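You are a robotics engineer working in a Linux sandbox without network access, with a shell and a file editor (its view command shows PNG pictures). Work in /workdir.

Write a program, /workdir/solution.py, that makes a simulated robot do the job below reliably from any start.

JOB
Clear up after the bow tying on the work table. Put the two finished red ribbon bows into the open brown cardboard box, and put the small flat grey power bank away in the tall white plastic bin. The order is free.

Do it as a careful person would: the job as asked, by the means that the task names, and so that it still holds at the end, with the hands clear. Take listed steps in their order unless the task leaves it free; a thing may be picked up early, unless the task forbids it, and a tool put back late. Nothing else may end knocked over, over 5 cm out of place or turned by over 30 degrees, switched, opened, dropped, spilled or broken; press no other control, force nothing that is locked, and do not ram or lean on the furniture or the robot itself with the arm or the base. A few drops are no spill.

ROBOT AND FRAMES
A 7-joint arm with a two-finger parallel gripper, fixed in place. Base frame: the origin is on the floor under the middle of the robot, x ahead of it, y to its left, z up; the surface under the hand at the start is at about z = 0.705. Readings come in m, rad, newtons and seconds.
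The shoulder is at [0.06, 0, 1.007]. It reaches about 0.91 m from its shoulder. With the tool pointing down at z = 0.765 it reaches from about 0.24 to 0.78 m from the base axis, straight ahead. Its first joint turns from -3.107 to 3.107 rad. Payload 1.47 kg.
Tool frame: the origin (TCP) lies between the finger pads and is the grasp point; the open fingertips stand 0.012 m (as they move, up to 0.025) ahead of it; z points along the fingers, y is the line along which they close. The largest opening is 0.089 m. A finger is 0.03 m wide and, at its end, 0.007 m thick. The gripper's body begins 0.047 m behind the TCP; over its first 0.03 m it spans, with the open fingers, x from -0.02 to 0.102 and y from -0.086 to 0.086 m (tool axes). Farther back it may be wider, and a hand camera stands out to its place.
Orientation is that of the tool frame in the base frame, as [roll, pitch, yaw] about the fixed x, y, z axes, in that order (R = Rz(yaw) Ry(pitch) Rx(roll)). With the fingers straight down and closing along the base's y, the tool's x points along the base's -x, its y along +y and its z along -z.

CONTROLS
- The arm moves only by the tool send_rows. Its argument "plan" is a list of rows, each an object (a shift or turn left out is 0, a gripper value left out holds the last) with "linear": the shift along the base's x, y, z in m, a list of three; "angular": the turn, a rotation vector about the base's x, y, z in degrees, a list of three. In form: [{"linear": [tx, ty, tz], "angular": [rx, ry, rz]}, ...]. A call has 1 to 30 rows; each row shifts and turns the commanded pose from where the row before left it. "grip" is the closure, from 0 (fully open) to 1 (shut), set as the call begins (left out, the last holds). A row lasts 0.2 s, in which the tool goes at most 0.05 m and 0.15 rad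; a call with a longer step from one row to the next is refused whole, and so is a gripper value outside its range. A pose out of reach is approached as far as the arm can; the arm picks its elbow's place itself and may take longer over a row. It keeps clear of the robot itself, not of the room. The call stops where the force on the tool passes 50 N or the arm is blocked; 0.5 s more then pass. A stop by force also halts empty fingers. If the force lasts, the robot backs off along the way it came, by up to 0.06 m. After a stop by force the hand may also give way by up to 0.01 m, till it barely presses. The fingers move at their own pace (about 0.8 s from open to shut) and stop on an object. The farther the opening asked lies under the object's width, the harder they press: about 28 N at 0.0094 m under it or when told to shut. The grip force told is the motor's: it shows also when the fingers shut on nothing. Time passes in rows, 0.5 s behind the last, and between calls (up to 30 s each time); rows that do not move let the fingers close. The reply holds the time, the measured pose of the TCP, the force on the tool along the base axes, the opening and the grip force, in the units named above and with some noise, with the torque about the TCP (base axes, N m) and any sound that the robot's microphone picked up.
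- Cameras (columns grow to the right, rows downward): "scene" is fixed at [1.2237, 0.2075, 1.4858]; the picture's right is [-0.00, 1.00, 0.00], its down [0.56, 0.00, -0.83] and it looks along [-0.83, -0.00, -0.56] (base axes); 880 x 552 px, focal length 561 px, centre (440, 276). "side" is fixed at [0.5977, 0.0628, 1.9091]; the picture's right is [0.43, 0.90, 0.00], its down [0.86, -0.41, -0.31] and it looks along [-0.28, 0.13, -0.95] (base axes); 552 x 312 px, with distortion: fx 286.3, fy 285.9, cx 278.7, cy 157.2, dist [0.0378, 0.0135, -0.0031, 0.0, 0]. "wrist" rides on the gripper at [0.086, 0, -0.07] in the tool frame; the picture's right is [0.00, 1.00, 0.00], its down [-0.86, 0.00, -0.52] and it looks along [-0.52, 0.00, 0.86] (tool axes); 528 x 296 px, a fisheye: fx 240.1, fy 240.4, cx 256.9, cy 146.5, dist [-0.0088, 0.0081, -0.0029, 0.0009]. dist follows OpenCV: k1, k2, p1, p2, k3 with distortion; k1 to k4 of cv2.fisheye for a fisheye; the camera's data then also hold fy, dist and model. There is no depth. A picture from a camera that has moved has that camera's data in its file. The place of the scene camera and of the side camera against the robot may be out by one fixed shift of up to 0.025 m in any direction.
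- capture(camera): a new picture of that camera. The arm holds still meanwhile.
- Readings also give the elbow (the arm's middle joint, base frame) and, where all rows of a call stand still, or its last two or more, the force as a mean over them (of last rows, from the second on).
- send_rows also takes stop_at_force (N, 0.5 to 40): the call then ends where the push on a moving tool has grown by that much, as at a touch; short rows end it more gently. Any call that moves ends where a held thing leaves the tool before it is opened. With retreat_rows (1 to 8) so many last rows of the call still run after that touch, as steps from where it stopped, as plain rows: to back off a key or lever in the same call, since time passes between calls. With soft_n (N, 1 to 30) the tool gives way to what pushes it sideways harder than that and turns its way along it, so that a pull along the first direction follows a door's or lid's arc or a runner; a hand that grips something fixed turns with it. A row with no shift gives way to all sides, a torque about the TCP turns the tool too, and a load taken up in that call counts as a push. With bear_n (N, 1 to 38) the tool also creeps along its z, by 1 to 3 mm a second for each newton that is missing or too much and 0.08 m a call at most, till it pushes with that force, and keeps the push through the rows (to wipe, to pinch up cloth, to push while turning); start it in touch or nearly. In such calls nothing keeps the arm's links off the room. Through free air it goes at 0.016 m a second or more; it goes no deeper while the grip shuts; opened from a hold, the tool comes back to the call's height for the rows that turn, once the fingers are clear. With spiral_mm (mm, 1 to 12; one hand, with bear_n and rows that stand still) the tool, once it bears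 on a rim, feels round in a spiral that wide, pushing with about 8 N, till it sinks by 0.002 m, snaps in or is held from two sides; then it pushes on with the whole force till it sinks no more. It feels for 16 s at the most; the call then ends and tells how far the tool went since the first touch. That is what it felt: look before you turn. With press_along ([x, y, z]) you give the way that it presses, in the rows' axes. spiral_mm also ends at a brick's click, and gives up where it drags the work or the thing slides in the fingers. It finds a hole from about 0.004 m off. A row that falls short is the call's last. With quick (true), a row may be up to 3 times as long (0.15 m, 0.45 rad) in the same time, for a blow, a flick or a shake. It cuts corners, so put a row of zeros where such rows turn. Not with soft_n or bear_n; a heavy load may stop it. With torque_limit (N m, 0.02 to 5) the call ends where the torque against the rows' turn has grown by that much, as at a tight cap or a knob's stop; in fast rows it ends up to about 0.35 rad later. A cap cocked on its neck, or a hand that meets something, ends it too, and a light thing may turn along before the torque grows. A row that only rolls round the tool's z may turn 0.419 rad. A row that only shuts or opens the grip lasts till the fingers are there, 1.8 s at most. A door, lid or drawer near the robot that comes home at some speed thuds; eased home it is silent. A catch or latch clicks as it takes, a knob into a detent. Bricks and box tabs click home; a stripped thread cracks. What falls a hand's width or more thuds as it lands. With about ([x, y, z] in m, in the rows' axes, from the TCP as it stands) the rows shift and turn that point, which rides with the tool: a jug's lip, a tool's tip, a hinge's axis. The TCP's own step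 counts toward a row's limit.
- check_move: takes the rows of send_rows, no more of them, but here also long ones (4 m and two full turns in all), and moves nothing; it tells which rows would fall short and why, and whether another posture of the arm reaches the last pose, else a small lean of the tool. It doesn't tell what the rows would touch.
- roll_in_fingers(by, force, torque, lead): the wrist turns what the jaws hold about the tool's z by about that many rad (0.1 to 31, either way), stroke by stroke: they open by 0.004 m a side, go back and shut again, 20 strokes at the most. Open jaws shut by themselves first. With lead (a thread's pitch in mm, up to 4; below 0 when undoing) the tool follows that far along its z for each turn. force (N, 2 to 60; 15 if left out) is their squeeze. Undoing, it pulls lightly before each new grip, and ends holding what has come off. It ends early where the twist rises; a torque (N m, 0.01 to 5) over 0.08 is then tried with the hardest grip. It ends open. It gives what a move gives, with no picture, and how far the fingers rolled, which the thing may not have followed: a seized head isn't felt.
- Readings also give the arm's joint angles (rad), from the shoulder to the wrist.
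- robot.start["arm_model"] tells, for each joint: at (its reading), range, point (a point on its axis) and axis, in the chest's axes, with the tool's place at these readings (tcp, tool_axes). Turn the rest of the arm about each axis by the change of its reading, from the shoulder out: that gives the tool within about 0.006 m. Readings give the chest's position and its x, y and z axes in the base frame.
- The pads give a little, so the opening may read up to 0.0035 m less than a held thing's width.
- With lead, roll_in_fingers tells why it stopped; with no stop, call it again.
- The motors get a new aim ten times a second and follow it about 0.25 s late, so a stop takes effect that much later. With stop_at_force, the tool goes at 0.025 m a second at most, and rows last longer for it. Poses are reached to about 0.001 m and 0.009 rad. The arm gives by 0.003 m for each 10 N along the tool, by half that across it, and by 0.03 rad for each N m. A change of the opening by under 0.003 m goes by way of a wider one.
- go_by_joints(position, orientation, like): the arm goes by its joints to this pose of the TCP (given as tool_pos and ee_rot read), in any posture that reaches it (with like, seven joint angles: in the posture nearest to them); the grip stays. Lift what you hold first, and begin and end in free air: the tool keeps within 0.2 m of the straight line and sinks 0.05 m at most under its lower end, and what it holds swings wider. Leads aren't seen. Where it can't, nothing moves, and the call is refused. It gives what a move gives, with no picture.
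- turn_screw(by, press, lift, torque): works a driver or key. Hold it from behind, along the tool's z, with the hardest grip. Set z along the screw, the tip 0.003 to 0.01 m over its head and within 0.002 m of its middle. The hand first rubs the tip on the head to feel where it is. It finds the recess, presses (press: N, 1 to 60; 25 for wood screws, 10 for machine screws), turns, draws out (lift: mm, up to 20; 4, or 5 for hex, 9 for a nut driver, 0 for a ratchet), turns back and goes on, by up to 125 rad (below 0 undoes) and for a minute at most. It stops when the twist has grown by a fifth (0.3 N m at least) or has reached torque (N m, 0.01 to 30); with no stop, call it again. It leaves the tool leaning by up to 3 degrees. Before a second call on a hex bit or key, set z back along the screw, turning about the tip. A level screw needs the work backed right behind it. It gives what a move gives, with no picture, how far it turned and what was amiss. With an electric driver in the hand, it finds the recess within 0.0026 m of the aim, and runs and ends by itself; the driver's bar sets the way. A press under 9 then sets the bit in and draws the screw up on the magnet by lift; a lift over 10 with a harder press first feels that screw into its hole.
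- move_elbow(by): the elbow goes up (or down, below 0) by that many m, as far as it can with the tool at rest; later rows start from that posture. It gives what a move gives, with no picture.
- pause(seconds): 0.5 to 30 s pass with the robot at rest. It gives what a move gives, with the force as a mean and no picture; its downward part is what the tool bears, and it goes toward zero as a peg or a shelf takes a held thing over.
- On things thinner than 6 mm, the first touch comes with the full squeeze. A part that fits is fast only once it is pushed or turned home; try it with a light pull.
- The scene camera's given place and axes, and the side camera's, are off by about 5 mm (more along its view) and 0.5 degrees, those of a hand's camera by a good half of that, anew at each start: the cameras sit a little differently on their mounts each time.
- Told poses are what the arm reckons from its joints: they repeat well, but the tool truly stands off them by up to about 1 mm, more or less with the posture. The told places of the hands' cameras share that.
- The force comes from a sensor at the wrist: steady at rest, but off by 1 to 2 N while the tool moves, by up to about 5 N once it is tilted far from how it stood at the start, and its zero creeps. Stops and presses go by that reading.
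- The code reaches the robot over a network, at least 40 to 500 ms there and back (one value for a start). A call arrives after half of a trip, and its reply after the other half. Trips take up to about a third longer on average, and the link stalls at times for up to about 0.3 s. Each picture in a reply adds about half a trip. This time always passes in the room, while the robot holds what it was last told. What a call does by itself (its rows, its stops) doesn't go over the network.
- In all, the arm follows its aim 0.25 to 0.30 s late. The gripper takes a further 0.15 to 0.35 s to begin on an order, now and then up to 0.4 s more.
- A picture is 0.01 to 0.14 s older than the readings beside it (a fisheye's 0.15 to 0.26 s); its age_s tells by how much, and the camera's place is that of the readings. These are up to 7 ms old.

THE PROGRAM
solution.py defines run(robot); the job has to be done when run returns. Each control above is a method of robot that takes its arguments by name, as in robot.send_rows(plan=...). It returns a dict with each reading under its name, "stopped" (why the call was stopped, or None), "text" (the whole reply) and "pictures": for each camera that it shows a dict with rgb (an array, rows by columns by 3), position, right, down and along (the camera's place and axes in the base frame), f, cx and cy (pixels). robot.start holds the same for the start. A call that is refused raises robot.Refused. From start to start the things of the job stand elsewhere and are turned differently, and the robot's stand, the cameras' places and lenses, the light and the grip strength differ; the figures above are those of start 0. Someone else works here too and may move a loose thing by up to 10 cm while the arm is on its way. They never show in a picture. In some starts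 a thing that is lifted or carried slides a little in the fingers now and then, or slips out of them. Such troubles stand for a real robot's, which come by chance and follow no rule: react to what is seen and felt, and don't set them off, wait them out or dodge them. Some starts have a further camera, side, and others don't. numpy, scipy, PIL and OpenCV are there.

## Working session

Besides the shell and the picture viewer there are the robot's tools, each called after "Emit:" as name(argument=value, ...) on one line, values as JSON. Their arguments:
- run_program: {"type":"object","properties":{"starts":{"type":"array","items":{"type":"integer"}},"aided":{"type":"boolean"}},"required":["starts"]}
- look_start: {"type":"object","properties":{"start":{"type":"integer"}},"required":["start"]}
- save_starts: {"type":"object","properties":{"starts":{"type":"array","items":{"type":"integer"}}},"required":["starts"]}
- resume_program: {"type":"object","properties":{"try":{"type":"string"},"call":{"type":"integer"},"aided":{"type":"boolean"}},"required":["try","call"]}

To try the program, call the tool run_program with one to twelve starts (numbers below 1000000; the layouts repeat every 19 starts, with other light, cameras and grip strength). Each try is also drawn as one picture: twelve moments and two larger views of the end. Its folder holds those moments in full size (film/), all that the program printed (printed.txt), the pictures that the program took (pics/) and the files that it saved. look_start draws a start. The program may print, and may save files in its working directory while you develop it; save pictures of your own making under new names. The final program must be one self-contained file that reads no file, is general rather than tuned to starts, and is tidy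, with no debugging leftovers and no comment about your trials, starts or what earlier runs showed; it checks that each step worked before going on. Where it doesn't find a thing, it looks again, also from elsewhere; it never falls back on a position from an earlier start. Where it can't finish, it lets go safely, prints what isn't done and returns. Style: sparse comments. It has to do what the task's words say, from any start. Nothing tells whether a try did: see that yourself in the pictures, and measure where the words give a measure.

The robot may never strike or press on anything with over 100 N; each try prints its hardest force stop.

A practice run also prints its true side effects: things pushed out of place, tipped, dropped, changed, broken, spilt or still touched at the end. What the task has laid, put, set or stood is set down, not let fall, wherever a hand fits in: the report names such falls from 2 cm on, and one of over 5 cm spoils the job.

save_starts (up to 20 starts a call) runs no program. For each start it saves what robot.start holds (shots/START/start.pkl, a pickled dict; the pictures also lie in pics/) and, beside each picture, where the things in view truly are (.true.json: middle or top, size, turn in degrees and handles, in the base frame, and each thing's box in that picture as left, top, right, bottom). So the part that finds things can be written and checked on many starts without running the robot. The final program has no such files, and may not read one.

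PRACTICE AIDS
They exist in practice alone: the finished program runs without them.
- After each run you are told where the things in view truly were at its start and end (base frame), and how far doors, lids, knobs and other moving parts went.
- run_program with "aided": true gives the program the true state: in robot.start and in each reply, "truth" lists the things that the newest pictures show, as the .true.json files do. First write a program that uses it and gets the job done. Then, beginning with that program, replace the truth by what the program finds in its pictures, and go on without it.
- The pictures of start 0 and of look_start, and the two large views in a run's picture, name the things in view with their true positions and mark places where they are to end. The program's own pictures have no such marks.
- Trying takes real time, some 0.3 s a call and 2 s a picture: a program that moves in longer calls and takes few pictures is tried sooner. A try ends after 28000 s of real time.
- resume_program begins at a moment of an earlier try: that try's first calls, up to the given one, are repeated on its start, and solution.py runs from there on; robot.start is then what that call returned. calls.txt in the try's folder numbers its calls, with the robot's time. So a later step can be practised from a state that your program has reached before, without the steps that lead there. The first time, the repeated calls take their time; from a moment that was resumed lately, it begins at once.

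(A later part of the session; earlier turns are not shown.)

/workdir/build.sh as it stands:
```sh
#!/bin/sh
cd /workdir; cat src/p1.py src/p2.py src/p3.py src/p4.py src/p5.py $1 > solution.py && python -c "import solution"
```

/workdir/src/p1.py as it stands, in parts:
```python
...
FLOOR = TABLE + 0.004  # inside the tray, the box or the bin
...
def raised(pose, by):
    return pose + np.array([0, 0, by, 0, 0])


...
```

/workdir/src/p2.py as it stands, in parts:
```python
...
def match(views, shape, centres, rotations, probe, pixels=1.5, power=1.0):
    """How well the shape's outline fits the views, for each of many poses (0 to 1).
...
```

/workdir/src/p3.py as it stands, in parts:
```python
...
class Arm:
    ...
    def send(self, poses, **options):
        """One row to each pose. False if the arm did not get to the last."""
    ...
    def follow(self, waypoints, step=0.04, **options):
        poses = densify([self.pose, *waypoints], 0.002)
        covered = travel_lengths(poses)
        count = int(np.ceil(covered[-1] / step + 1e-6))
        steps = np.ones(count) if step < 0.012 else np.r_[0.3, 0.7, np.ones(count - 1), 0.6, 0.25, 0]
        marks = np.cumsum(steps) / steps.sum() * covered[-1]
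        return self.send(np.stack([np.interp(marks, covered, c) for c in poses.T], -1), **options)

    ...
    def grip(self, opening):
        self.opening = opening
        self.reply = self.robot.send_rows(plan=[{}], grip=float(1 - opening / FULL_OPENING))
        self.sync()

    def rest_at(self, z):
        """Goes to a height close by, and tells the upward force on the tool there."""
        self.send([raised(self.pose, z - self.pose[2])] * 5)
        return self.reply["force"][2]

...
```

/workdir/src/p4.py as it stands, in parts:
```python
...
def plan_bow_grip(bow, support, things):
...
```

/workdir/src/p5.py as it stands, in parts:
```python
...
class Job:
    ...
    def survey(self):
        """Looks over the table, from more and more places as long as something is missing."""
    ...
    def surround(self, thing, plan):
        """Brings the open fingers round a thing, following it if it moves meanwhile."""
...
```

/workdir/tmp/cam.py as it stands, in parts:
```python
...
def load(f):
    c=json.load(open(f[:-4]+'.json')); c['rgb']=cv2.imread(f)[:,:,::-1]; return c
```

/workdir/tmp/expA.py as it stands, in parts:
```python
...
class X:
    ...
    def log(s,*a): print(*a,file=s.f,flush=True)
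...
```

```bash
cd /workdir && ls runs/029_start40; cat runs/029_start40/log.txt | cut -c1-220; cat runs/029_start40/printed.txt | tail -5; tail -8 runs/029_start40/calls.txt; echo; sed -n 1,32p runs/026_start40/log.txt | cut -c1-200
```

```text
calls.txt
film
film.png
log.txt
pics
printed.txt
solution.py
recover done
 1 t43 n1 [0.466, 0.27, 0.906] h10 p-0 F [0.0, 0.1, -0.1] w0.0888 g0 el1.29 q [25,7,9,119,-1,54,24]  
 2 t46 n14 [0.438, 0.033, 1.2] h5 p31 F [-0.2, 0.1, 0.1] w0.0888 g0 el1.26 q [14,-40,-5,125,-7,64,6]  
 3 PIC 0 bow(0.636 0.137 0.713 y96.0 t0) box(0.363 -0.078 0.745 y-158.0 t0) bow(0.649 0.230 0.713 y-94.0 t0) bank(0.467 0.272 0.715 y95.0 t0) bin(0.356 0.617 0.840 y-60.0 t0)
 4 t51 n15 [0.324, 0.424, 1.18] h58 p31 F [0.2, 0.1, 0.0] w0.0888 g0 el1.30 q [41,-18,14,112,6,55,-4]  
 5 PIC 1 bow(0.636 0.137 0.713 y96.0 t0) box(0.363 -0.078 0.745 y-158.0 t0) bow(0.649 0.230 0.713 y-94.0 t0) bank(0.467 0.272 0.715 y95.0 t0) bin(0.356 0.617 0.840 y-60.0 t0)
identify BIN(0.357 0.617 120 s0.70) BOX(0.366 -0.078 112 s0.85) FLAT(0.467 0.269 96 s0.89) [bow(0.634 0.134 276 s1.27), bow(0.648 0.230 84 s1.27)] boxed 0 mount [0.003, 0.002, -0.007]
 6 t60 n19 [0.634, 0.135, 0.81] h96 p0 F [0.2, -0.1, -0.1] w0.0888 g0 el1.22 q [21,33,-9,98,6,49,-87]  
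 7 t62 n1 [0.634, 0.135, 0.81] h96 p0 F [0.4, -0.2, 0.0] w0.0400 g0 el1.22 q [21,33,-9,98,6,49,-87]  
 8 PIC 2 bow(0.636 0.137 0.713 y96.0 t0) box(0.363 -0.078 0.745 y-158.0 t0) bow(0.649 0.230 0.713 y-94.0 t0) bank(0.467 0.272 0.715 y95.0 t0) bin(0.356 0.617 0.840 y-60.0 t0)
sight bow(0.637 0.134 276 s1.24) shift 0.003
 9 t65 n5 [0.637, 0.134, 0.801] h96 p0 F [0.1, 0.1, 0.0] w0.0400 g0 el1.22 q [20,35,-8,97,6,48,-87]  
 10 t68 n13 [0.637, 0.134, 0.741] h96 p0 F [-0.1, -0.1, 0.1] w0.0400 g0 el1.19 q [19,41,-7,98,7,42,-88]  
 11 PIC 3 bow(0.636 0.137 0.713 y96.0 t0) box(0.363 -0.078 0.745 y-158.0 t0) bow(0.649 0.230 0.713 y-94.0 t0) bank(0.467 0.272 0.715 y95.0 t0) bin(0.356 0.617 0.840 y-60.0 t0)
sight bow(0.637 0.134 276 s1.03) shift 0
surround done
 12 t71 n5 [0.637, 0.134, 0.741] h96 p0 F [0.1, -0.1, 0.2] w0.0400 g0 el1.19 q [19,41,-7,98,7,42,-88]  
 13 t73 n1 [0.637, 0.134, 0.741] h96 p0 F [0.0, 0.0, 0.2] w0.0188 g0 el1.19 q [19,41,-7,98,7,42,-88]  
 14 t74 n5 [0.637, 0.134, 0.738] h96 p0 F [0.0, 0.0, 0.3] w0.0188 g0 el1.19 q [19,42,-7,98,7,41,-88]  
 15 t76 n1 [0.853, -0.181, 1.152] h103 p0 F [-257634.1, -48115.2, -242739.7] w0.0463 g0 el1.24 q [12,28,-5,62,5,21,-58] stopped in row 1: the simulation cannot go on; the commanded pose is now the measured one 
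22 62.3 s capture
23 64.7 s send_rows
24 68.2 s send_rows
25 68.6 s capture
26 71.0 s send_rows
27 72.6 s send_rows
28 74.5 s send_rows
29 75.5 s send_rows

recover done
 1 t43 n1 [0.466, 0.27, 0.906] h10 p-0 F [0.1, 0.1, -0.1] w0.0888 g0 el1.29 q [25,7,9,119,-1,54,24]  
 2 t46 n14 [0.438, 0.033, 1.2] h5 p31 F [-0.2, 0.0, 0.0] w0.0888 g0 el1.26 q [14,-40,-5,125,-7,64,5]  
 3 PIC 0 bow(0.636 0.137 0.713 y96.0 t0) box(0.363 -0.078 0.745 y-158.0 t0) bow(0.649 0.230 0.713 y-94.0 t0) bank(0.467 0.272 0.715 y95.0 t0) bin(0.356 0.617 0.840 y-60.0 t0)
 4 t51 n15 [0.324, 0.425, 1.18] h58 p31 F [0.0, 0.1, -0.1] w0.0888 g0 el1.30 q [41,-18,14,112,6,55,-4]  
 5 PIC 1 bow(0.636 0.137 0.713 y96.0 t0) box(0.363 -0.078 0.745 y-158.0 t0) bow(0.649 0.230 0.713 y-94.0 t0) bank(0.467 0.272 0.715 y95.0 t0) bin(0.356 0.617 0.840 y-60.0 t0)
identify BIN(0.356 0.617 120 s0.69) BOX(0.366 -0.078 112 s0.85) FLAT(0.468 0.269 96 s0.89) [bow(0.634 0.134 276 s1.28), bow(0.648 0.230 84 s1.26)] boxed 0 mount [0.003, 0.002, -0.007]
 6 t60 n19 [0.634, 0.134, 0.81] h96 p0 F [0.2, -0.1, 0.1] w0.0888 g0 el1.22 q [21,33,-9,98,6,49,-87]  
 7 t62 n1 [0.634, 0.134, 0.81] h96 p0 F [0.1, -0.2, 0.1] w0.0400 g0 el1.22 q [21,33,-9,98,6,49,-87]  
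 8 PIC 2 bow(0.636 0.137 0.713 y96.0 t0) box(0.363 -0.078 0.745 y-158.0 t0) bow(0.649 0.230 0.713 y-94.0 t0) bank(0.467 0.272 0.715 y95.0 t0) bin(0.356 0.617 0.840 y-60.0 t0)
sight bow(0.637 0.134 276 s1.24) shift 0.003
 9 t65 n5 [0.637, 0.134, 0.8] h96 p0 F [0.5, 0.3, 0.3] w0.0400 g0 el1.22 q [20,35,-8,97,6,48,-87]  
 10 t68 n13 [0.637, 0.134, 0.74] h96 p-0 F [0.2, -0.1, 0.2] w0.0400 g0 el1.19 q [19,41,-7,97,7,42,-87]  
 11 PIC 3 bow(0.636 0.137 0.713 y96.0 t0) box(0.363 -0.078 0.745 y-158.0 t0) bow(0.649 0.230 0.713 y-94.0 t0) bank(0.467 0.272 0.715 y95.0 t0) bin(0.356 0.617 0.840 y-60.0 t0)
sight bow(0.637 0.134 276 s1.03) shift 0
surround done
 12 t71 n5 [0.637, 0.134, 0.74] h96 p-0 F [0.1, 0.0, 0.2] w0.0400 g0 el1.19 q [19,41,-7,97,7,42,-87]  
 13 t73 n1 [0.637, 0.134, 0.74] h96 p-0 F [0.0, -0.1, 0.2] w0.0188 g0 el1.19 q [19,41,-7,97,7,42,-87]  
 14 t75 n5 [0.637, 0.134, 0.738] h96 p-0 F [0.1, 0.1, 0.3] w0.0188 g0 el1.19 q [19,42,-7,97,7,41,-87]  
 15 t76 n1 [0.638, 0.135, 0.739] h96 p-0 F [-0.1, 0.2, 1.8] w0.0127 g6 el1.19 q [19,41,-7,97,7,41,-87]  
 16 t79 n9 [0.637, 0.134, 0.829] h96 p-0 F [0.0, 0.2, 0.0] w0.0127 g6 el1.23 q [21,32,-10,96,6,52,-87]  
 17 t83 n15 [0.402, -0.12, 0.908] h111 p0 F [0.0, 0.0, 0.2] w0.0127 g6 el1.30 q [2,-17,-21,144,-8,53,-125]  
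 18 PIC 4 bow(0.400 -0.117 0.883 y111.0 t1) box(0.363 -0.078 0.745 y-158.0 t0) bow(0.653 0.231 0.713 y-93.0 t0) bank(0.467 0.272 0.715 y95.0 t0) bin(0.356 0.617 0.840 y-60.0 t0)
sight BOX(0.366 -0.081 112 s0.63) shift 0.00452
 19 t87 n11 [0.402, -0.123, 0.809] h112 p0 F [0.1, -0.1, 0.4] w0.0127 g7 el1.30 q [3,-3,-24,150,-2,33,-130]  
 20 PIC 5 bow(0.400 -0.120 0.783 y112.0 t1) box(0.363 -0.078 0.745 y-158.0 t0) bow(0.653 0.231 0.713 y-93.0 t0) bank(0.467 0.272 0.715 y95.0 t0) bin(0.356 0.617 0.840 y-60.0 t0)
table_in_box 0.002635
 21 t91 n13 [0.378, -0.133, 0.752] h112 p0 F [0.1, 0.0, 0.2] w0.0127 g7 el1.29 q [2,6,-23,155,7,20,-140]  
 22 PIC 6 bow(0.376 -0.130 0.727 y112.0 t1) box(0.363 -0.078 0.745 y-158.0 t0) bow(0.653 0.231 0.713 y-93.0 t0) bank(0.467 0.272 0.715 y95.0 t0) bin(0.356 0.617 0.840 y-60.0 t0)
table_in_box 0
 23 t94 n1 [0.378, -0.133, 0.752] h112 p0 F [0.0, 0.0, 0.3] w0.0304 g0 el1.29 q [2,6,-23,155,7,20,-140]  
 24 t97 n13 [0.378, -0.133, 0.872] h112 p0 F [0.0, -0.2, 0.1] w0.0304 g0 el1.30 q [3,-17,-25,150,-10,46,-127]  
```

View /workdir/runs/029_start40/film.png

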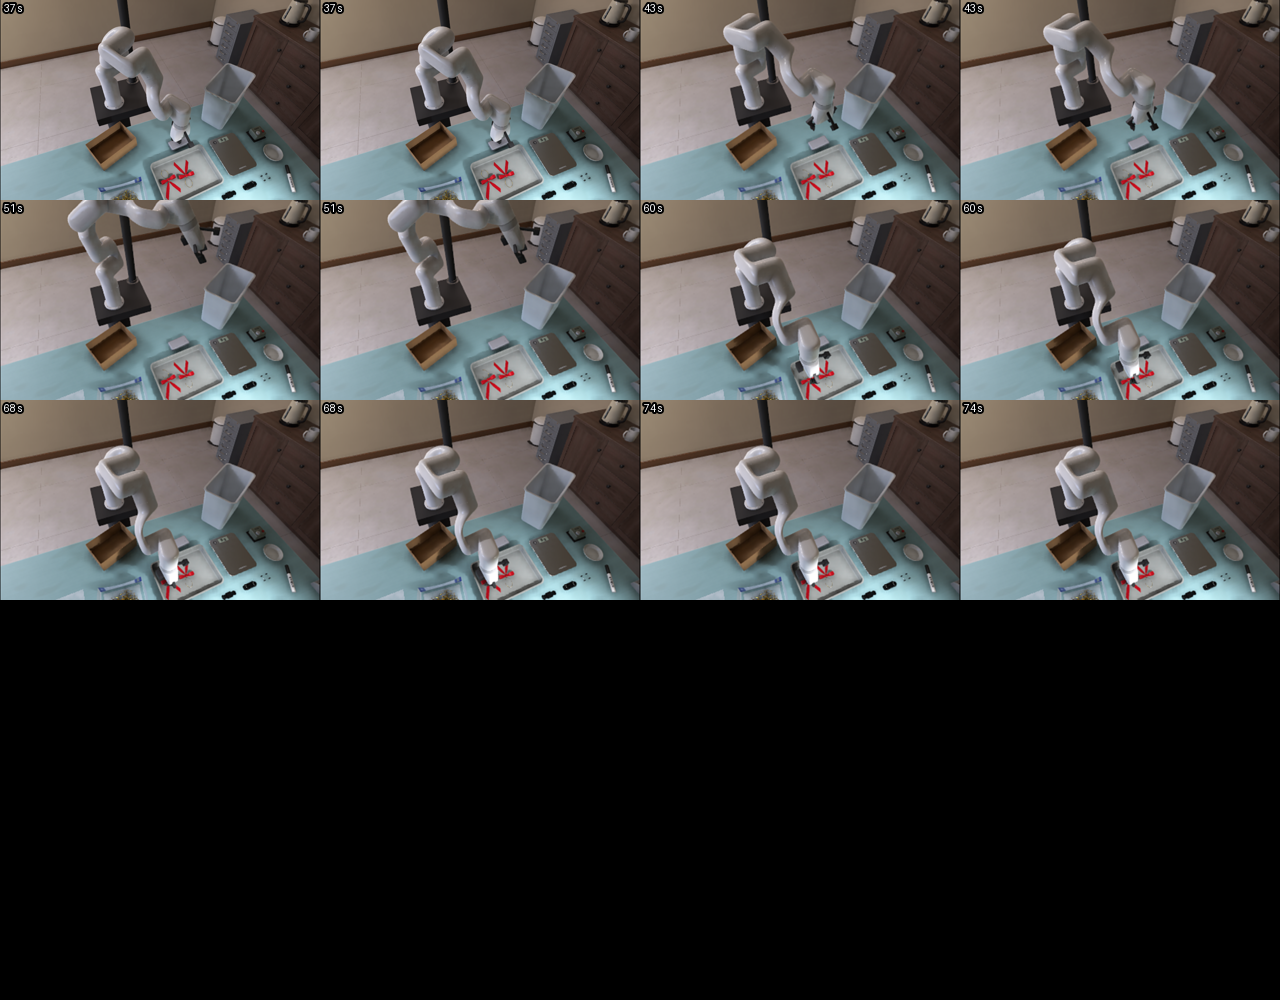

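```bash
cd /workdir && grep -l "simulation cannot" runs/*/log.txt runs/*/printed.txt 2>/dev/null; ls tmp | tr '\n' ' '; echo; grep -h -A5 "^surround done" runs/02[1-9]*/log.txt | grep -B2 -E "n1 .*w0\.01[0-5]" | head -30 | cut -c1-110
```

```text
runs/013_start38/log.txt
runs/029_start40/log.txt
runs/003_start0/printed.txt
a.png b.png cam.py cl.sh data.py dbg2.py debug.py e1.py e2.py e3.py e4.py e5.py e6.py e7.py ed.py expA.py expB.py expC.py expD.py exp_close.py exp_j.py exp_stage.py expbase.py force_drag.py gather.py lg.sh lib.py lib2.py lv.py m1.png m2.png m3.png m4.png m5.png mont.py o1 o1.txt o2 o2.txt show.py src_v1 src_v2 stats.py surv.py t1.py t10.py t11.py t12.py t13.py t14.py t15.py t16.py t17.py t18.py t19.py t2.py t20.py t21.py t3.py t4.py t5.py t6.py t7.py t8.py t9.py 
 14 t36 n1 [0.649, 0.23, 0.74] h84 p-0 F [0.2, -0.1, 0.2] w0.0192 g0 el1.16 q [27,48,-8,85,8,47,-67]  
 15 t38 n5 [0.649, 0.23, 0.739] h84 p-0 F [0.2, 0.0, 0.2] w0.0192 g0 el1.16 q [27,48,-8,85,8,47,-67]  
 16 t40 n1 [0.649, 0.23, 0.739] h84 p-0 F [0.0, 0.1, 0.4] w0.0127 g6 el1.16 q [27,48,-8,85,8,47,-67]  
--
 33 t77 n1 [0.637, 0.136, 0.741] h96 p-0 F [0.1, 0.0, 0.1] w0.0196 g0 el1.19 q [24,42,-13,97,13,42,-91]  
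 34 t79 n5 [0.638, 0.135, 0.738] h96 p-0 F [0.0, 0.1, 0.5] w0.0196 g0 el1.19 q [25,43,-14,97,14,42,-92]  
 35 t81 n1 [0.638, 0.135, 0.738] h96 p-0 F [-0.1, 0.0, 0.3] w0.0127 g6 el1.19 q [26,43,-14,97,14,42,-92]  
--
 14 t33 n1 [0.587, 0.135, 0.74] h96 p-0 F [-0.1, -0.2, 0.2] w0.0192 g0 el1.22 q [16,34,-2,111,2,35,-82]  
 15 t35 n5 [0.586, 0.135, 0.74] h96 p-0 F [-0.2, 0.1, -0.1] w0.0192 g0 el1.22 q [16,34,-2,111,2,35,-82]  
 16 t36 n1 [0.586, 0.135, 0.74] h96 p-0 F [0.2, -0.2, -0.2] w0.0121 g10 el1.22 q [16,34,-2,111,2,35,-82]  
--
 33 t75 n1 [0.598, 0.233, 0.74] h88 p0 F [0.2, 0.0, 0.2] w0.0192 g0 el1.20 q [19,40,5,100,-6,40,-61]  
 34 t77 n5 [0.598, 0.233, 0.739] h88 p-0 F [0.3, -0.2, 0.2] w0.0195 g0 el1.20 q [19,41,5,99,-6,41,-61]  
 35 t79 n1 [0.598, 0.233, 0.739] h88 p-0 F [0.0, -0.1, 0.1] w0.0127 g6 el1.20 q [19,41,5,99,-6,41,-61]  
--
 14 t32 n1 [0.596, 0.283, 0.741] h88 p0 F [0.2, -0.1, 0.1] w0.0193 g0 el1.18 q [16,44,14,93,-14,44,-52]  
 15 t34 n5 [0.596, 0.283, 0.739] h88 p0 F [0.1, 0.1, 0.1] w0.0193 g0 el1.18 q [16,45,14,93,-14,44,-52]  
 16 t35 n1 [0.596, 0.283, 0.739] h88 p0 F [0.1, 0.1, 0.1] w0.0131 g6 el1.18 q [16,45,14,93,-14,44,-52]  
--
 33 t68 n1 [0.584, 0.186, 0.741] h96 p0 F [0.3, 0.2, 0.2] w0.0184 g0 el1.21 q [8,36,12,108,-12,37,-69]  
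 34 t69 n5 [0.584, 0.186, 0.738] h96 p0 F [0.2, 0.1, 0.2] w0.0184 g0 el1.21 q [8,36,12,108,-12,37,-69]  
 35 t71 n1 [0.584, 0.186, 0.738] h96 p0 F [0.2, 0.1, 0.6] w0.0128 g6 el1.21 q [8,36,12,108,-12,37,-69]  
--
 14 t36 n1 [0.636, 0.138, 0.741] h96 p-0 F [0.2, -0.2, -0.3] w0.0187 g0 el1.19 q [20,41,-7,97,7,42,-87]  
 15 t38 n5 [0.636, 0.138, 0.739] h96 p-1 F [0.1, 0.1, -0.1] w0.0187 g0 el1.19 q [20,41,-7,98,7,41,-87]  
 16 t40 n1 [0.636, 0.138, 0.739] h96 p-1 F [0.1, 0.2, -0.2] w0.0121 g9 el1.19 q [20,41,-7,98,7,41,-87]  
--
 33 t76 n1 [0.649, 0.231, 0.741] h84 p0 F [0.0, -0.4, -0.4] w0.0184 g0 el1.16 q [27,48,-8,85,8,47,-67]  
 34 t78 n5 [0.649, 0.231, 0.739] h84 p0 F [-0.2, -0.2, -0.3] w0.0184 g0 el1.16 q [27,49,-8,85,8,47,-67]  
```

```bash
cd /workdir && python - <<'E'
import json,glob
f=sorted(glob.glob('shots/0/*true.json')+glob.glob('shots/0/pics/*true.json'))[0]
d=json.load(open(f)); 
for t in (d if isinstance(d,list) else d.get('things',d)):
    print(str(t)[:400])
E
for r in 002_start0 003_start0 004_start0 004_start1 004_start3 005_start0 006_start0 007_start0 008_start3 009_start3 013_start38 013_start39 014_start39 015_start38 016_start38; do echo $r $(wc -l < runs/$r/calls.txt) $(tail -1 runs/$r/printed.txt | cut -c1-150); done
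```

```text
{'name': 'ribbon bow', 'centre': [0.686, 0.137, 0.713], 'size': [0.011, 0.016, 0.009], 'yaw': 96.0, 'tilt': 0, 'foot_top_z': [0.709, 0.718], 'box': [392, 477, 399, 487]}
{'name': 'small packing box', 'centre': [0.464, -0.073, 0.745], 'size': [0.15, 0.22, 0.08], 'yaw': -163.0, 'tilt': 0, 'foot_top_z': [0.705, 0.785], 'box': [226, 319, 358, 427]}
{'name': 'ribbon bow', 'centre': [0.699, 0.23, 0.713], 'size': [0.011, 0.016, 0.009], 'yaw': -94.0, 'tilt': 0, 'foot_top_z': [0.709, 0.718], 'box': [450, 484, 458, 494]}
{'name': 'grey power bank', 'centre': [0.4, 0.27, 0.715], 'size': [0.112, 0.056, 0.02], 'yaw': 90.0, 'tilt': 0, 'foot_top_z': [0.705, 0.725], 'box': [443, 347, 499, 371]}
{'name': 'white plastic bin', 'centre': [0.369, 0.523, 0.84], 'size': [0.283, 0.169, 0.27], 'yaw': 87.0, 'tilt': 0, 'foot_top_z': [0.705, 0.975], 'box': [528, 214, 712, 377]}
002_start0 25 {'stopped': None, 'text': 'would fall short: row 1 (row 1: joint 7 at its end (1 is at the shoulder); short by 0.299 m and 0.0 rad; no clear posture r
003_start0 12 grip 18.7 [0.5645, 0.4916, 0.8207] [-1.89, -0.099, 0.647] F [21978115.0, -71518882.9, -18942532.5] M [119044.15, 43015.81, 111084.18] w 0.0075 0.0 q [
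004_start0 20 T [([0.686, 0.137, 0.713], 96.0, 0, [0.709, 0.718]), ([0.465, -0.072, 0.714], -76.0, 3, [0.709, 0.719])]
004_start1 20 T [([0.636, 0.137, 0.713], 96.0, 0, [0.709, 0.718]), ([0.385, 0.01, 0.717], -99.0, 17, [0.711, 0.724])]
004_start3 22 T [([0.586, 0.137, 0.713], 96.0, 0, [0.709, 0.718]), ([0.381, -0.109, 0.714], -58.0, 3, [0.709, 0.719])]
005_start0 21
006_start0 31
007_start0 26
008_start3 57
009_start3 41
013_start38 16
013_start39 200 Not done: the power bank is not in the bin
014_start39 29
015_start38 64
016_start38 64
```

```bash
cd /workdir && cat > tmp/pinch_stats.py <<'E'
import re,glob,numpy as np,collections
rows=[]
for f in sorted(glob.glob('runs/01[5-9]*/log.txt')+glob.glob('runs/0[2-9]*/log.txt')):
    L=[l for l in open(f)]
    P=[]
    for i,l in enumerate(L):
        m=re.match(r' (\d+) t(\d+) n(\d+) \[(.*?)\] h(\S+) p(\S+) F \[(.*?)\] w(\S+) g(\S+)',l)
        if m: P.append((i,int(m[3]),list(map(float,m[4].split(','))),list(map(float,m[7].split(','))),float(m[8]),float(m[9]),l))
    for a,b,c in zip(P,P[1:],P[2:]+[P[-1]]):
        if a[1]==5 and b[1]==1 and .017<a[4]<.027 and a[2][2]<.745 and (b[4]<.0165 or b[3][2]<-100):
            rows.append((f.split('/')[1],a[2][2],b[2][2],a[3][2],b[3][2],b[4],b[5],c[4],a[2][0],a[2][1]))
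print(len(rows))
by=collections.defaultdict(list)
for r in rows: by[r[1]].append(r)
for z in sorted(by):
    R=by[z]; print(z,len(R),'dF',[round(r[4]-r[3],1) for r in R if abs(r[4]-r[3])>.6],'miss',sum(r[5]<.0114 for r in R),'lost',sum(r[7]<.0114 and r[5]>=.0114 for r in R),'w',np.percentile([r[5] for r in R],[0,25,50,75,100]).round(4),'g',np.percentile([r[6] for r in R],[0,50,100]))
for r in rows:
    if abs(r[4]-r[3])>.6 or r[5]<.0114 or r[7]<.0114: print(r)
E
python tmp/pinch_stats.py; cat runs/013_start38/log.txt | tail -8 | cut -c1-170; cat tmp/expA.py | head -50
```

```text
 11 t28 n13 [0.685, 0.136, 0.737] h96 p0 F [-0.1, -0.2, -0.2] w0.0396 g0 q [-14,57,36,81,-37,54,-64]  
 12 PIC 3 bow(0.686 0.137 0.713 y96.0 t0) box(0.464 -0.073 0.745 y-163.0 t0) bow(0.699 0.230 0.713 y-94.0 t0) bank(0.400 0.270 0.715 y90.0 t0) bin(0.369 0.523 0.840 y87.0
sight bow(0.685 0.137 276 s0.93) shift 0.001
surround done
 13 t30 n1 [0.685, 0.136, 0.737] h96 p0 F [-0.2, 0.0, 0.1] w0.0216 g0 q [-14,57,36,81,-37,54,-64]  
 14 t31 n1 [0.686, 0.136, 0.741] h96 p0 F [0.1, -0.2, 4.7] w0.0176 g1 q [-14,57,36,81,-37,54,-64]  
 15 t32 n1 [0.686, 0.136, 0.739] h96 p0 F [-0.7, -0.5, 15.5] w0.0143 g0 q [-14,57,36,81,-37,54,-64]  
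 16 t33 n1 [0.76, -0.0, 0.907] h97 p0 F [-73.1, -7.4, 34.0] w0.0180 g0 q [-12,48,31,69,-32,47,-54] stopped in row 1: the simulation cannot go on; the commanded pose is no

import pickle
class X:
    def __init__(s,robot):
        s.r=robot; s.arm=Arm(robot); s.L=[]; s.f=open('log.txt','w'); s.T=robot.start['truth']
    def log(s,*a): print(*a,file=s.f,flush=True)
    def st(s,tag=''):
        r=s.arm.reply; s.log(tag,'t%.0f'%r['clock'],np.round(r['tool_pos'],4).tolist(),'F',np.round(r['force'],1).tolist(),'w%.4f g%.1f'%(r['width'],r['grasp_force']),(r['stopped'] or '')[:60])
    def go(s,*w,**k): s.arm.follow([np.array(p,float) for p in w],**k); s.st()
    def grip(s,w): s.arm.grip(w); s.st('grip')
    def cap(s,c='wrist'):
        o=s.r.capture(camera=c); s.T=o['truth']; s.L.append(dict(cam=o['pictures'][c],truth=o['truth'],reply={k:v for k,v in s.arm.reply.items() if k not in('pictures','truth')}))
        pickle.dump(s.L,open('log.pkl','wb'))
        s.log('PIC',len(s.L)-1,*['%s(%.3f %.3f %.4f y%s t%s)'%(t['name'].split()[-1],*t['centre'],t.get('yaw'),t.get('tilt')) for t in s.T if t['name'].split()[-1] in('bow','box')])
def run(robot):
    x=X(robot)
    x.go([.55,.1,1.0,0,0]); x.go([.64,.137,.85,0,-35],[.63,.137,.765,0,-45]); x.cap()
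    x.go([.63,.137,.85,0,-35],[.636,.137,.82,96,0]); x.grip(.034)
    x.go([.636,.137,.744,96,0],step=.01); x.cap()
    for w in (.02,.0105): x.grip(w)
    x.cap(); x.go([.636,.137,.83,96,0],step=.02); x.cap()
    x.go([.62,.137,1.08,0,0]); x.cap('scene'); x.cap()
    x.go([.62,.137,1.08,0,35]); x.cap('scene')
    c=np.array([.386,.009]); u=spin(77.)[:2,0]; v=spin(77.)[:2,1]
    x.go([*(c),.92,77,0]); x.go([*(c-.0*u),.785,77,0],step=.01); x.cap()
    x.go([*(c-.025*u),.765,77,0],step=.005); x.cap()
    x.go([*(c-.052*u),.748,77,0],step=.005); x.cap()
    x.grip(.03); x.go([*(c-.052*u),.88,77,0],step=.015); x.cap()
    x.log([t for t in x.T if 'bow' in t['name'] or 'ring' in t['name'] or 'loop' in t['name']])Traceback (most recent call last):
  File "/workdir/tmp/pinch_stats.py", line 9, in <module>
    for a,b,c in zip(P,P[1:],P[2:]+[P[-1]]):
                                    ~^^^^
IndexError: list index out of range
```

```bash
cd /workdir && sed -i 's/P\[2:\]+\[P\[-1\]\]/P[2:]+P[-1:]/' tmp/pinch_stats.py && python tmp/pinch_stats.py; cat tmp/expC.py tmp/expD.py | cut -c1-220 | head -60
```

```text
89
0.738 31 dF [0.6, 2.2, 1.5, 1.7, -242740.0] miss 0 lost 0 w [0.0124 0.0127 0.0128 0.0129 0.0463] g [0. 6. 8.]
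0.739 50 dF [0.7] miss 0 lost 0 w [0.0116 0.0127 0.0128 0.0128 0.0133] g [ 5.  6. 15.]
0.74 7 dF [1.9] miss 1 lost 0 w [0.01   0.0122 0.0124 0.0127 0.0128] g [ 0.  6. 10.]
0.741 1 dF [2.0] miss 1 lost 0 w [0.01 0.01 0.01 0.01 0.01] g [0. 0. 0.]
('017_start38', 0.739, 0.739, 0.1, 0.8, 0.0128, 6.0, 0.0128, 0.685, 0.137)
('018_start42', 0.738, 0.738, 0.2, 0.8, 0.0128, 6.0, 0.0128, 0.596, 0.284)
('018_start49', 0.738, 0.739, 0.1, 2.3, 0.0124, 7.0, 0.0124, 0.65, 0.281)
('023_start109', 0.741, 0.741, 0.3, 2.3, 0.01, 0.0, 0.04, 0.588, 0.185)
('023_start109', 0.74, 0.741, 0.2, 2.1, 0.01, 0.0, 0.04, 0.59, 0.185)
('026_start40', 0.738, 0.739, 0.3, 1.8, 0.0127, 6.0, 0.0127, 0.637, 0.134)
('026_start40', 0.738, 0.739, 0.3, 2.0, 0.0127, 7.0, 0.0127, 0.652, 0.231)
('029_start40', 0.738, 1.152, 0.3, -242739.7, 0.0463, 0.0, 0.0463, 0.637, 0.134)
def run(robot):
    x=X(robot); a=x.arm
    bows=sorted([t for t in x.T if 'bow' in t['name']],key=lambda t:t['centre'][1])
    box=[t for t in x.T if 'box' in t['name']][0]
    def exact(p):
        p=np.array(p,float); x.go(p,step=.005)
        x.go(a.pose,step=.005)
        e=p[:3]-a.measured()[0]
        if np.abs(e).max()>.0004: x.go(a.pose+np.r_[e,0,0],step=.005)
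    x.go([.55,.1,1.0,60,0]); x.grip(.032)
    for k,b in enumerate(bows):
        c=np.array(b['centre'][:2]); y=b['yaw']%180
        x.go([*c,.88,y,0],[*c,.76,y,0]); exact([*c,.7405,y,0])
        for w in (.022,.018): x.grip(w)
        for _ in range(6):
            a.send(np.array([raised(a.pose,-.001)]*3)); x.st('probe')
            if a.reply['force'][2]>1.5: break
        exact([*c,.7392,y,0]); x.grip(.0105)
        x.go(raised(a.pose,.1),step=.02); x.cap()
        if k==0:
            x.go([.70,.2,1.05,0,30]); x.go([.76,.2,1.12,0,45]); x.cap('scene'); x.go([.6,.1,1.0,90,0])
        bc=np.array(box['centre'][:2]); h=(box['yaw']+90)%180; u,v=spin(h)[:2,0],spin(h)[:2,1]
        s=(-1,1)[k]   # tails side
        p=bc+u*.052*(-1,1)[k]
        x.go([*(p-s*.035*v),.90,h,0]); x.go([*(p-s*.035*v),.79,h,0],step=.01); x.cap()
        x.go([*(p-s*.012*v),.768,h,0],step=.005); x.cap()
        x.go([*(p+s*.0*v),.745,h,0],step=.005); x.cap()
        x.grip(.032); x.go(raised(a.pose,.14),step=.015); x.cap()
    x.go([*bc,1.0,h,31]); x.cap()
def run(robot):
    x=X(robot); a=x.arm; a.opening=.0095
    x.cap(); x.st(); x.log([ (t['centre'],t['yaw'],t['tilt']) for t in x.T if 'bank' in t['name']])
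```

```bash
cd /workdir && grep -E "probe|grip" runs/015_start38/log.txt | cut -c1-110; echo; grep -E "probe|grip" runs/016_start38/log.txt | cut -c1-110; grep -h -B2 -A1 -E "n1 \[[0-9., ]*0\.7(4|39)\] .*w0\.01(1|2[0-3])" runs/01[789]*/log.txt runs/02*/log.txt | grep -E "n1 .*w0.01[12]" | cut -c1-90
```

```text
grip t12 [0.6861, 0.137, 0.8011] F [-0.2, -0.2, 0.0] w0.0317 g0.1 
grip t18 [0.6832, 0.1654, 0.7451] F [-0.5, -0.4, 0.0] w0.0196 g0.0 
grip t19 [0.6832, 0.1654, 0.7451] F [-0.4, -0.4, 0.0] w0.0156 g0.0 
grip t24 [0.6832, 0.1654, 0.7451] F [-0.3, -0.2, 0.0] w0.0103 g0.1 
grip t29 [0.6829, 0.1648, 0.7461] F [-0.1, -0.2, -0.1] w0.0317 g0.1 
grip t35 [0.6838, 0.1667, 0.7415] F [-0.5, -0.1, -0.1] w0.0196 g0.0 
grip t36 [0.6838, 0.1666, 0.7415] F [-0.5, -0.2, -0.1] w0.0156 g0.1 
grip t42 [0.6838, 0.1666, 0.7416] F [-0.2, -0.2, 0.1] w0.0108 g0.0 
grip t47 [0.6834, 0.1667, 0.7424] F [-0.1, -0.1, 0.2] w0.0317 g0.1 
grip t52 [0.6867, 0.1399, 0.7417] F [-0.2, -0.2, 0.2] w0.0196 g0.2 
grip t54 [0.687, 0.1399, 0.742] F [0.1, -0.1, 0.6] w0.0156 g0.3 
grip t59 [0.6871, 0.14, 0.7426] F [-0.1, -0.5, 1.3] w0.0108 g0.0 
grip t64 [0.6871, 0.1406, 0.7432] F [-0.2, 0.0, 0.4] w0.0317 g0.0 
grip t69 [0.6861, 0.1399, 0.7413] F [-0.2, -0.2, 0.2] w0.0196 g0.1 
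grip t71 [0.6862, 0.14, 0.7415] F [0.0, -0.1, 0.8] w0.0156 g0.1 
grip t76 [0.6867, 0.1401, 0.7422] F [-0.4, -0.2, 2.6] w0.0108 g0.0 
grip t81 [0.6863, 0.1397, 0.742] F [0.0, -0.1, 0.2] w0.0317 g0.1 
grip t86 [0.6867, 0.1376, 0.7394] F [-0.2, -0.2, 0.4] w0.0196 g0.0 
grip t88 [0.6867, 0.1376, 0.7394] F [-0.2, -0.1, 0.5] w0.0156 g0.0 
grip t89 [0.6867, 0.1376, 0.7394] F [-0.2, 0.0, 0.5] w0.0128 g6.0 
grip t94 [0.6861, 0.1375, 0.7408] F [-0.1, -0.2, 0.6] w0.0317 g0.1 

grip t11 [0.5497, 0.1001, 0.9989] F [0.1, -0.4, 0.0] w0.0317 g0.1 
grip t19 [0.6863, 0.1368, 0.7405] F [-0.3, -0.5, -0.2] w0.0216 g0.0 
grip t20 [0.6863, 0.1368, 0.7405] F [-0.4, -0.2, -0.1] w0.0176 g0.1 
probe t21 [0.6859, 0.137, 0.7395] F [-0.3, -0.3, 0.1] w0.0176 g0.1 
probe t22 [0.6861, 0.1369, 0.7384] F [-0.4, -0.3, 0.0] w0.0176 g0.0 
probe t24 [0.6861, 0.1369, 0.7375] F [-0.3, -0.2, 0.0] w0.0176 g0.1 
probe t25 [0.6862, 0.137, 0.7366] F [-0.1, -0.3, 0.6] w0.0176 g0.2 
probe t26 [0.6861, 0.1371, 0.7361] F [-0.1, -0.5, 1.3] w0.0176 g0.1 
probe t27 [0.6862, 0.1371, 0.7358] F [-0.3, -0.2, 2.3] w0.0176 g0.0 
grip t31 [0.686, 0.1369, 0.7393] F [-0.4, -0.3, 0.1] w0.0128 g5.5 
grip t57 [0.4793, -0.1231, 0.7435] F [-0.2, -0.2, 0.3] w0.0317 g0.0 
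grip t69 [0.6991, 0.2301, 0.7403] F [-0.1, -0.1, 0.3] w0.0216 g0.1 
grip t70 [0.6991, 0.2301, 0.7403] F [-0.1, -0.2, 0.2] w0.0231 g1.6 
probe t72 [0.6988, 0.2302, 0.7393] F [0.1, -0.2, 0.5] w0.0180 g0.1 
probe t73 [0.699, 0.2302, 0.7384] F [0.1, -0.1, 0.5] w0.0180 g0.0 
probe t74 [0.699, 0.2299, 0.7374] F [-0.1, -0.3, 0.7] w0.0180 g0.1 
probe t75 [0.699, 0.2302, 0.7366] F [0.0, -0.3, 0.8] w0.0180 g0.1 
probe t76 [0.699, 0.2303, 0.7358] F [-0.3, -0.3, 2.0] w0.0180 g0.1 
grip t80 [0.6988, 0.2302, 0.7391] F [-0.3, -0.1, 0.3] w0.0128 g6.7 
grip t94 [0.4491, -0.0227, 0.7434] F [-0.3, -0.1, 0.2] w0.0323 g0.1 
 16 t40 n1 [0.636, 0.137, 0.739] h96 p0 F [-0.1, 0.1, -0.2] w0.0121 g10 q [19,41,-7,98,7,4
 16 t33 n1 [0.588, 0.086, 0.739] h96 p-0 F [0.1, 0.2, 0.3] w0.0120 g8 q [10,33,-1,113,1,34
 16 t36 n1 [0.586, 0.135, 0.74] h96 p-0 F [0.2, -0.2, -0.2] w0.0121 g10 el1.22 q [16,34,-2
 16 t40 n1 [0.636, 0.138, 0.739] h96 p-1 F [0.1, 0.2, -0.2] w0.0121 g9 el1.19 q [20,41,-7,
 16 t34 n1 [0.636, 0.187, 0.739] h96 p0 F [0.0, 0.1, 0.2] w0.0116 g15 el1.18 q [12,44,6,94
 16 t34 n1 [0.586, 0.084, 0.739] h96 p0 F [0.3, 0.0, 0.0] w0.0123 g8 el1.23 q [7,32,2,114,
 35 t71 n1 [0.598, 0.181, 0.739] h84 p-0 F [0.5, 0.1, 0.1] w0.0123 g8 el1.21 q [16,37,3,10
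 16 t38 n1 [0.636, 0.137, 0.74] h96 p0 F [0.3, -0.2, 0.0] w0.0122 g9 el1.19 q [28,43,-16,9
 35 t76 n1 [0.648, 0.232, 0.739] h84 p0 F [0.4, -0.5, -0.2] w0.0119 g10 el1.16 q [33,49,-1
```

```bash
cd /workdir && cat > tmp/exp_win.py <<'E'

def _exp(robot):
    job = Job(robot); job.survey(); arm=job.arm; f=open('win.txt','w')
    for bow in job.bows:
        try:
            bow,_=job.surround(bow, lambda seen: plan_bow_grip(seen, FLOOR, [job.box, job.bin])._replace(height=.7425))
        except Retry: continue
        for z in np.arange(.7416,.7372,-.0005):
            arm.grip(.019); f0=arm.rest_at(z); e=z-arm.reply['tool_pos'][2]
            if abs(e)>.0002 and f0<1: arm.send([raised(arm.pose,e)]*5)
            z0=arm.reply['tool_pos'][2]; f0=arm.reply['force'][2]
            arm.grip(.0105); r=arm.reply
            print('%.3f %.3f z%.4f->%.4f F%.1f->%.1f w%.4f g%.0f'%(*bow.centre[:2],z0,r['tool_pos'][2],f0,r['force'][2],r['width'],r['grasp_force']),file=f,flush=True)
            if r['width']>.0114 and r['force'][2]-f0>1: break
        arm.grip(.04); arm.follow([raised(arm.pose,.09)])
_run=_exp
E
cat tmp/debug.py tmp/exp_win.py > tmp/dbg2.py; ./build.sh tmp/dbg2.py
```

```text
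(no output)
```

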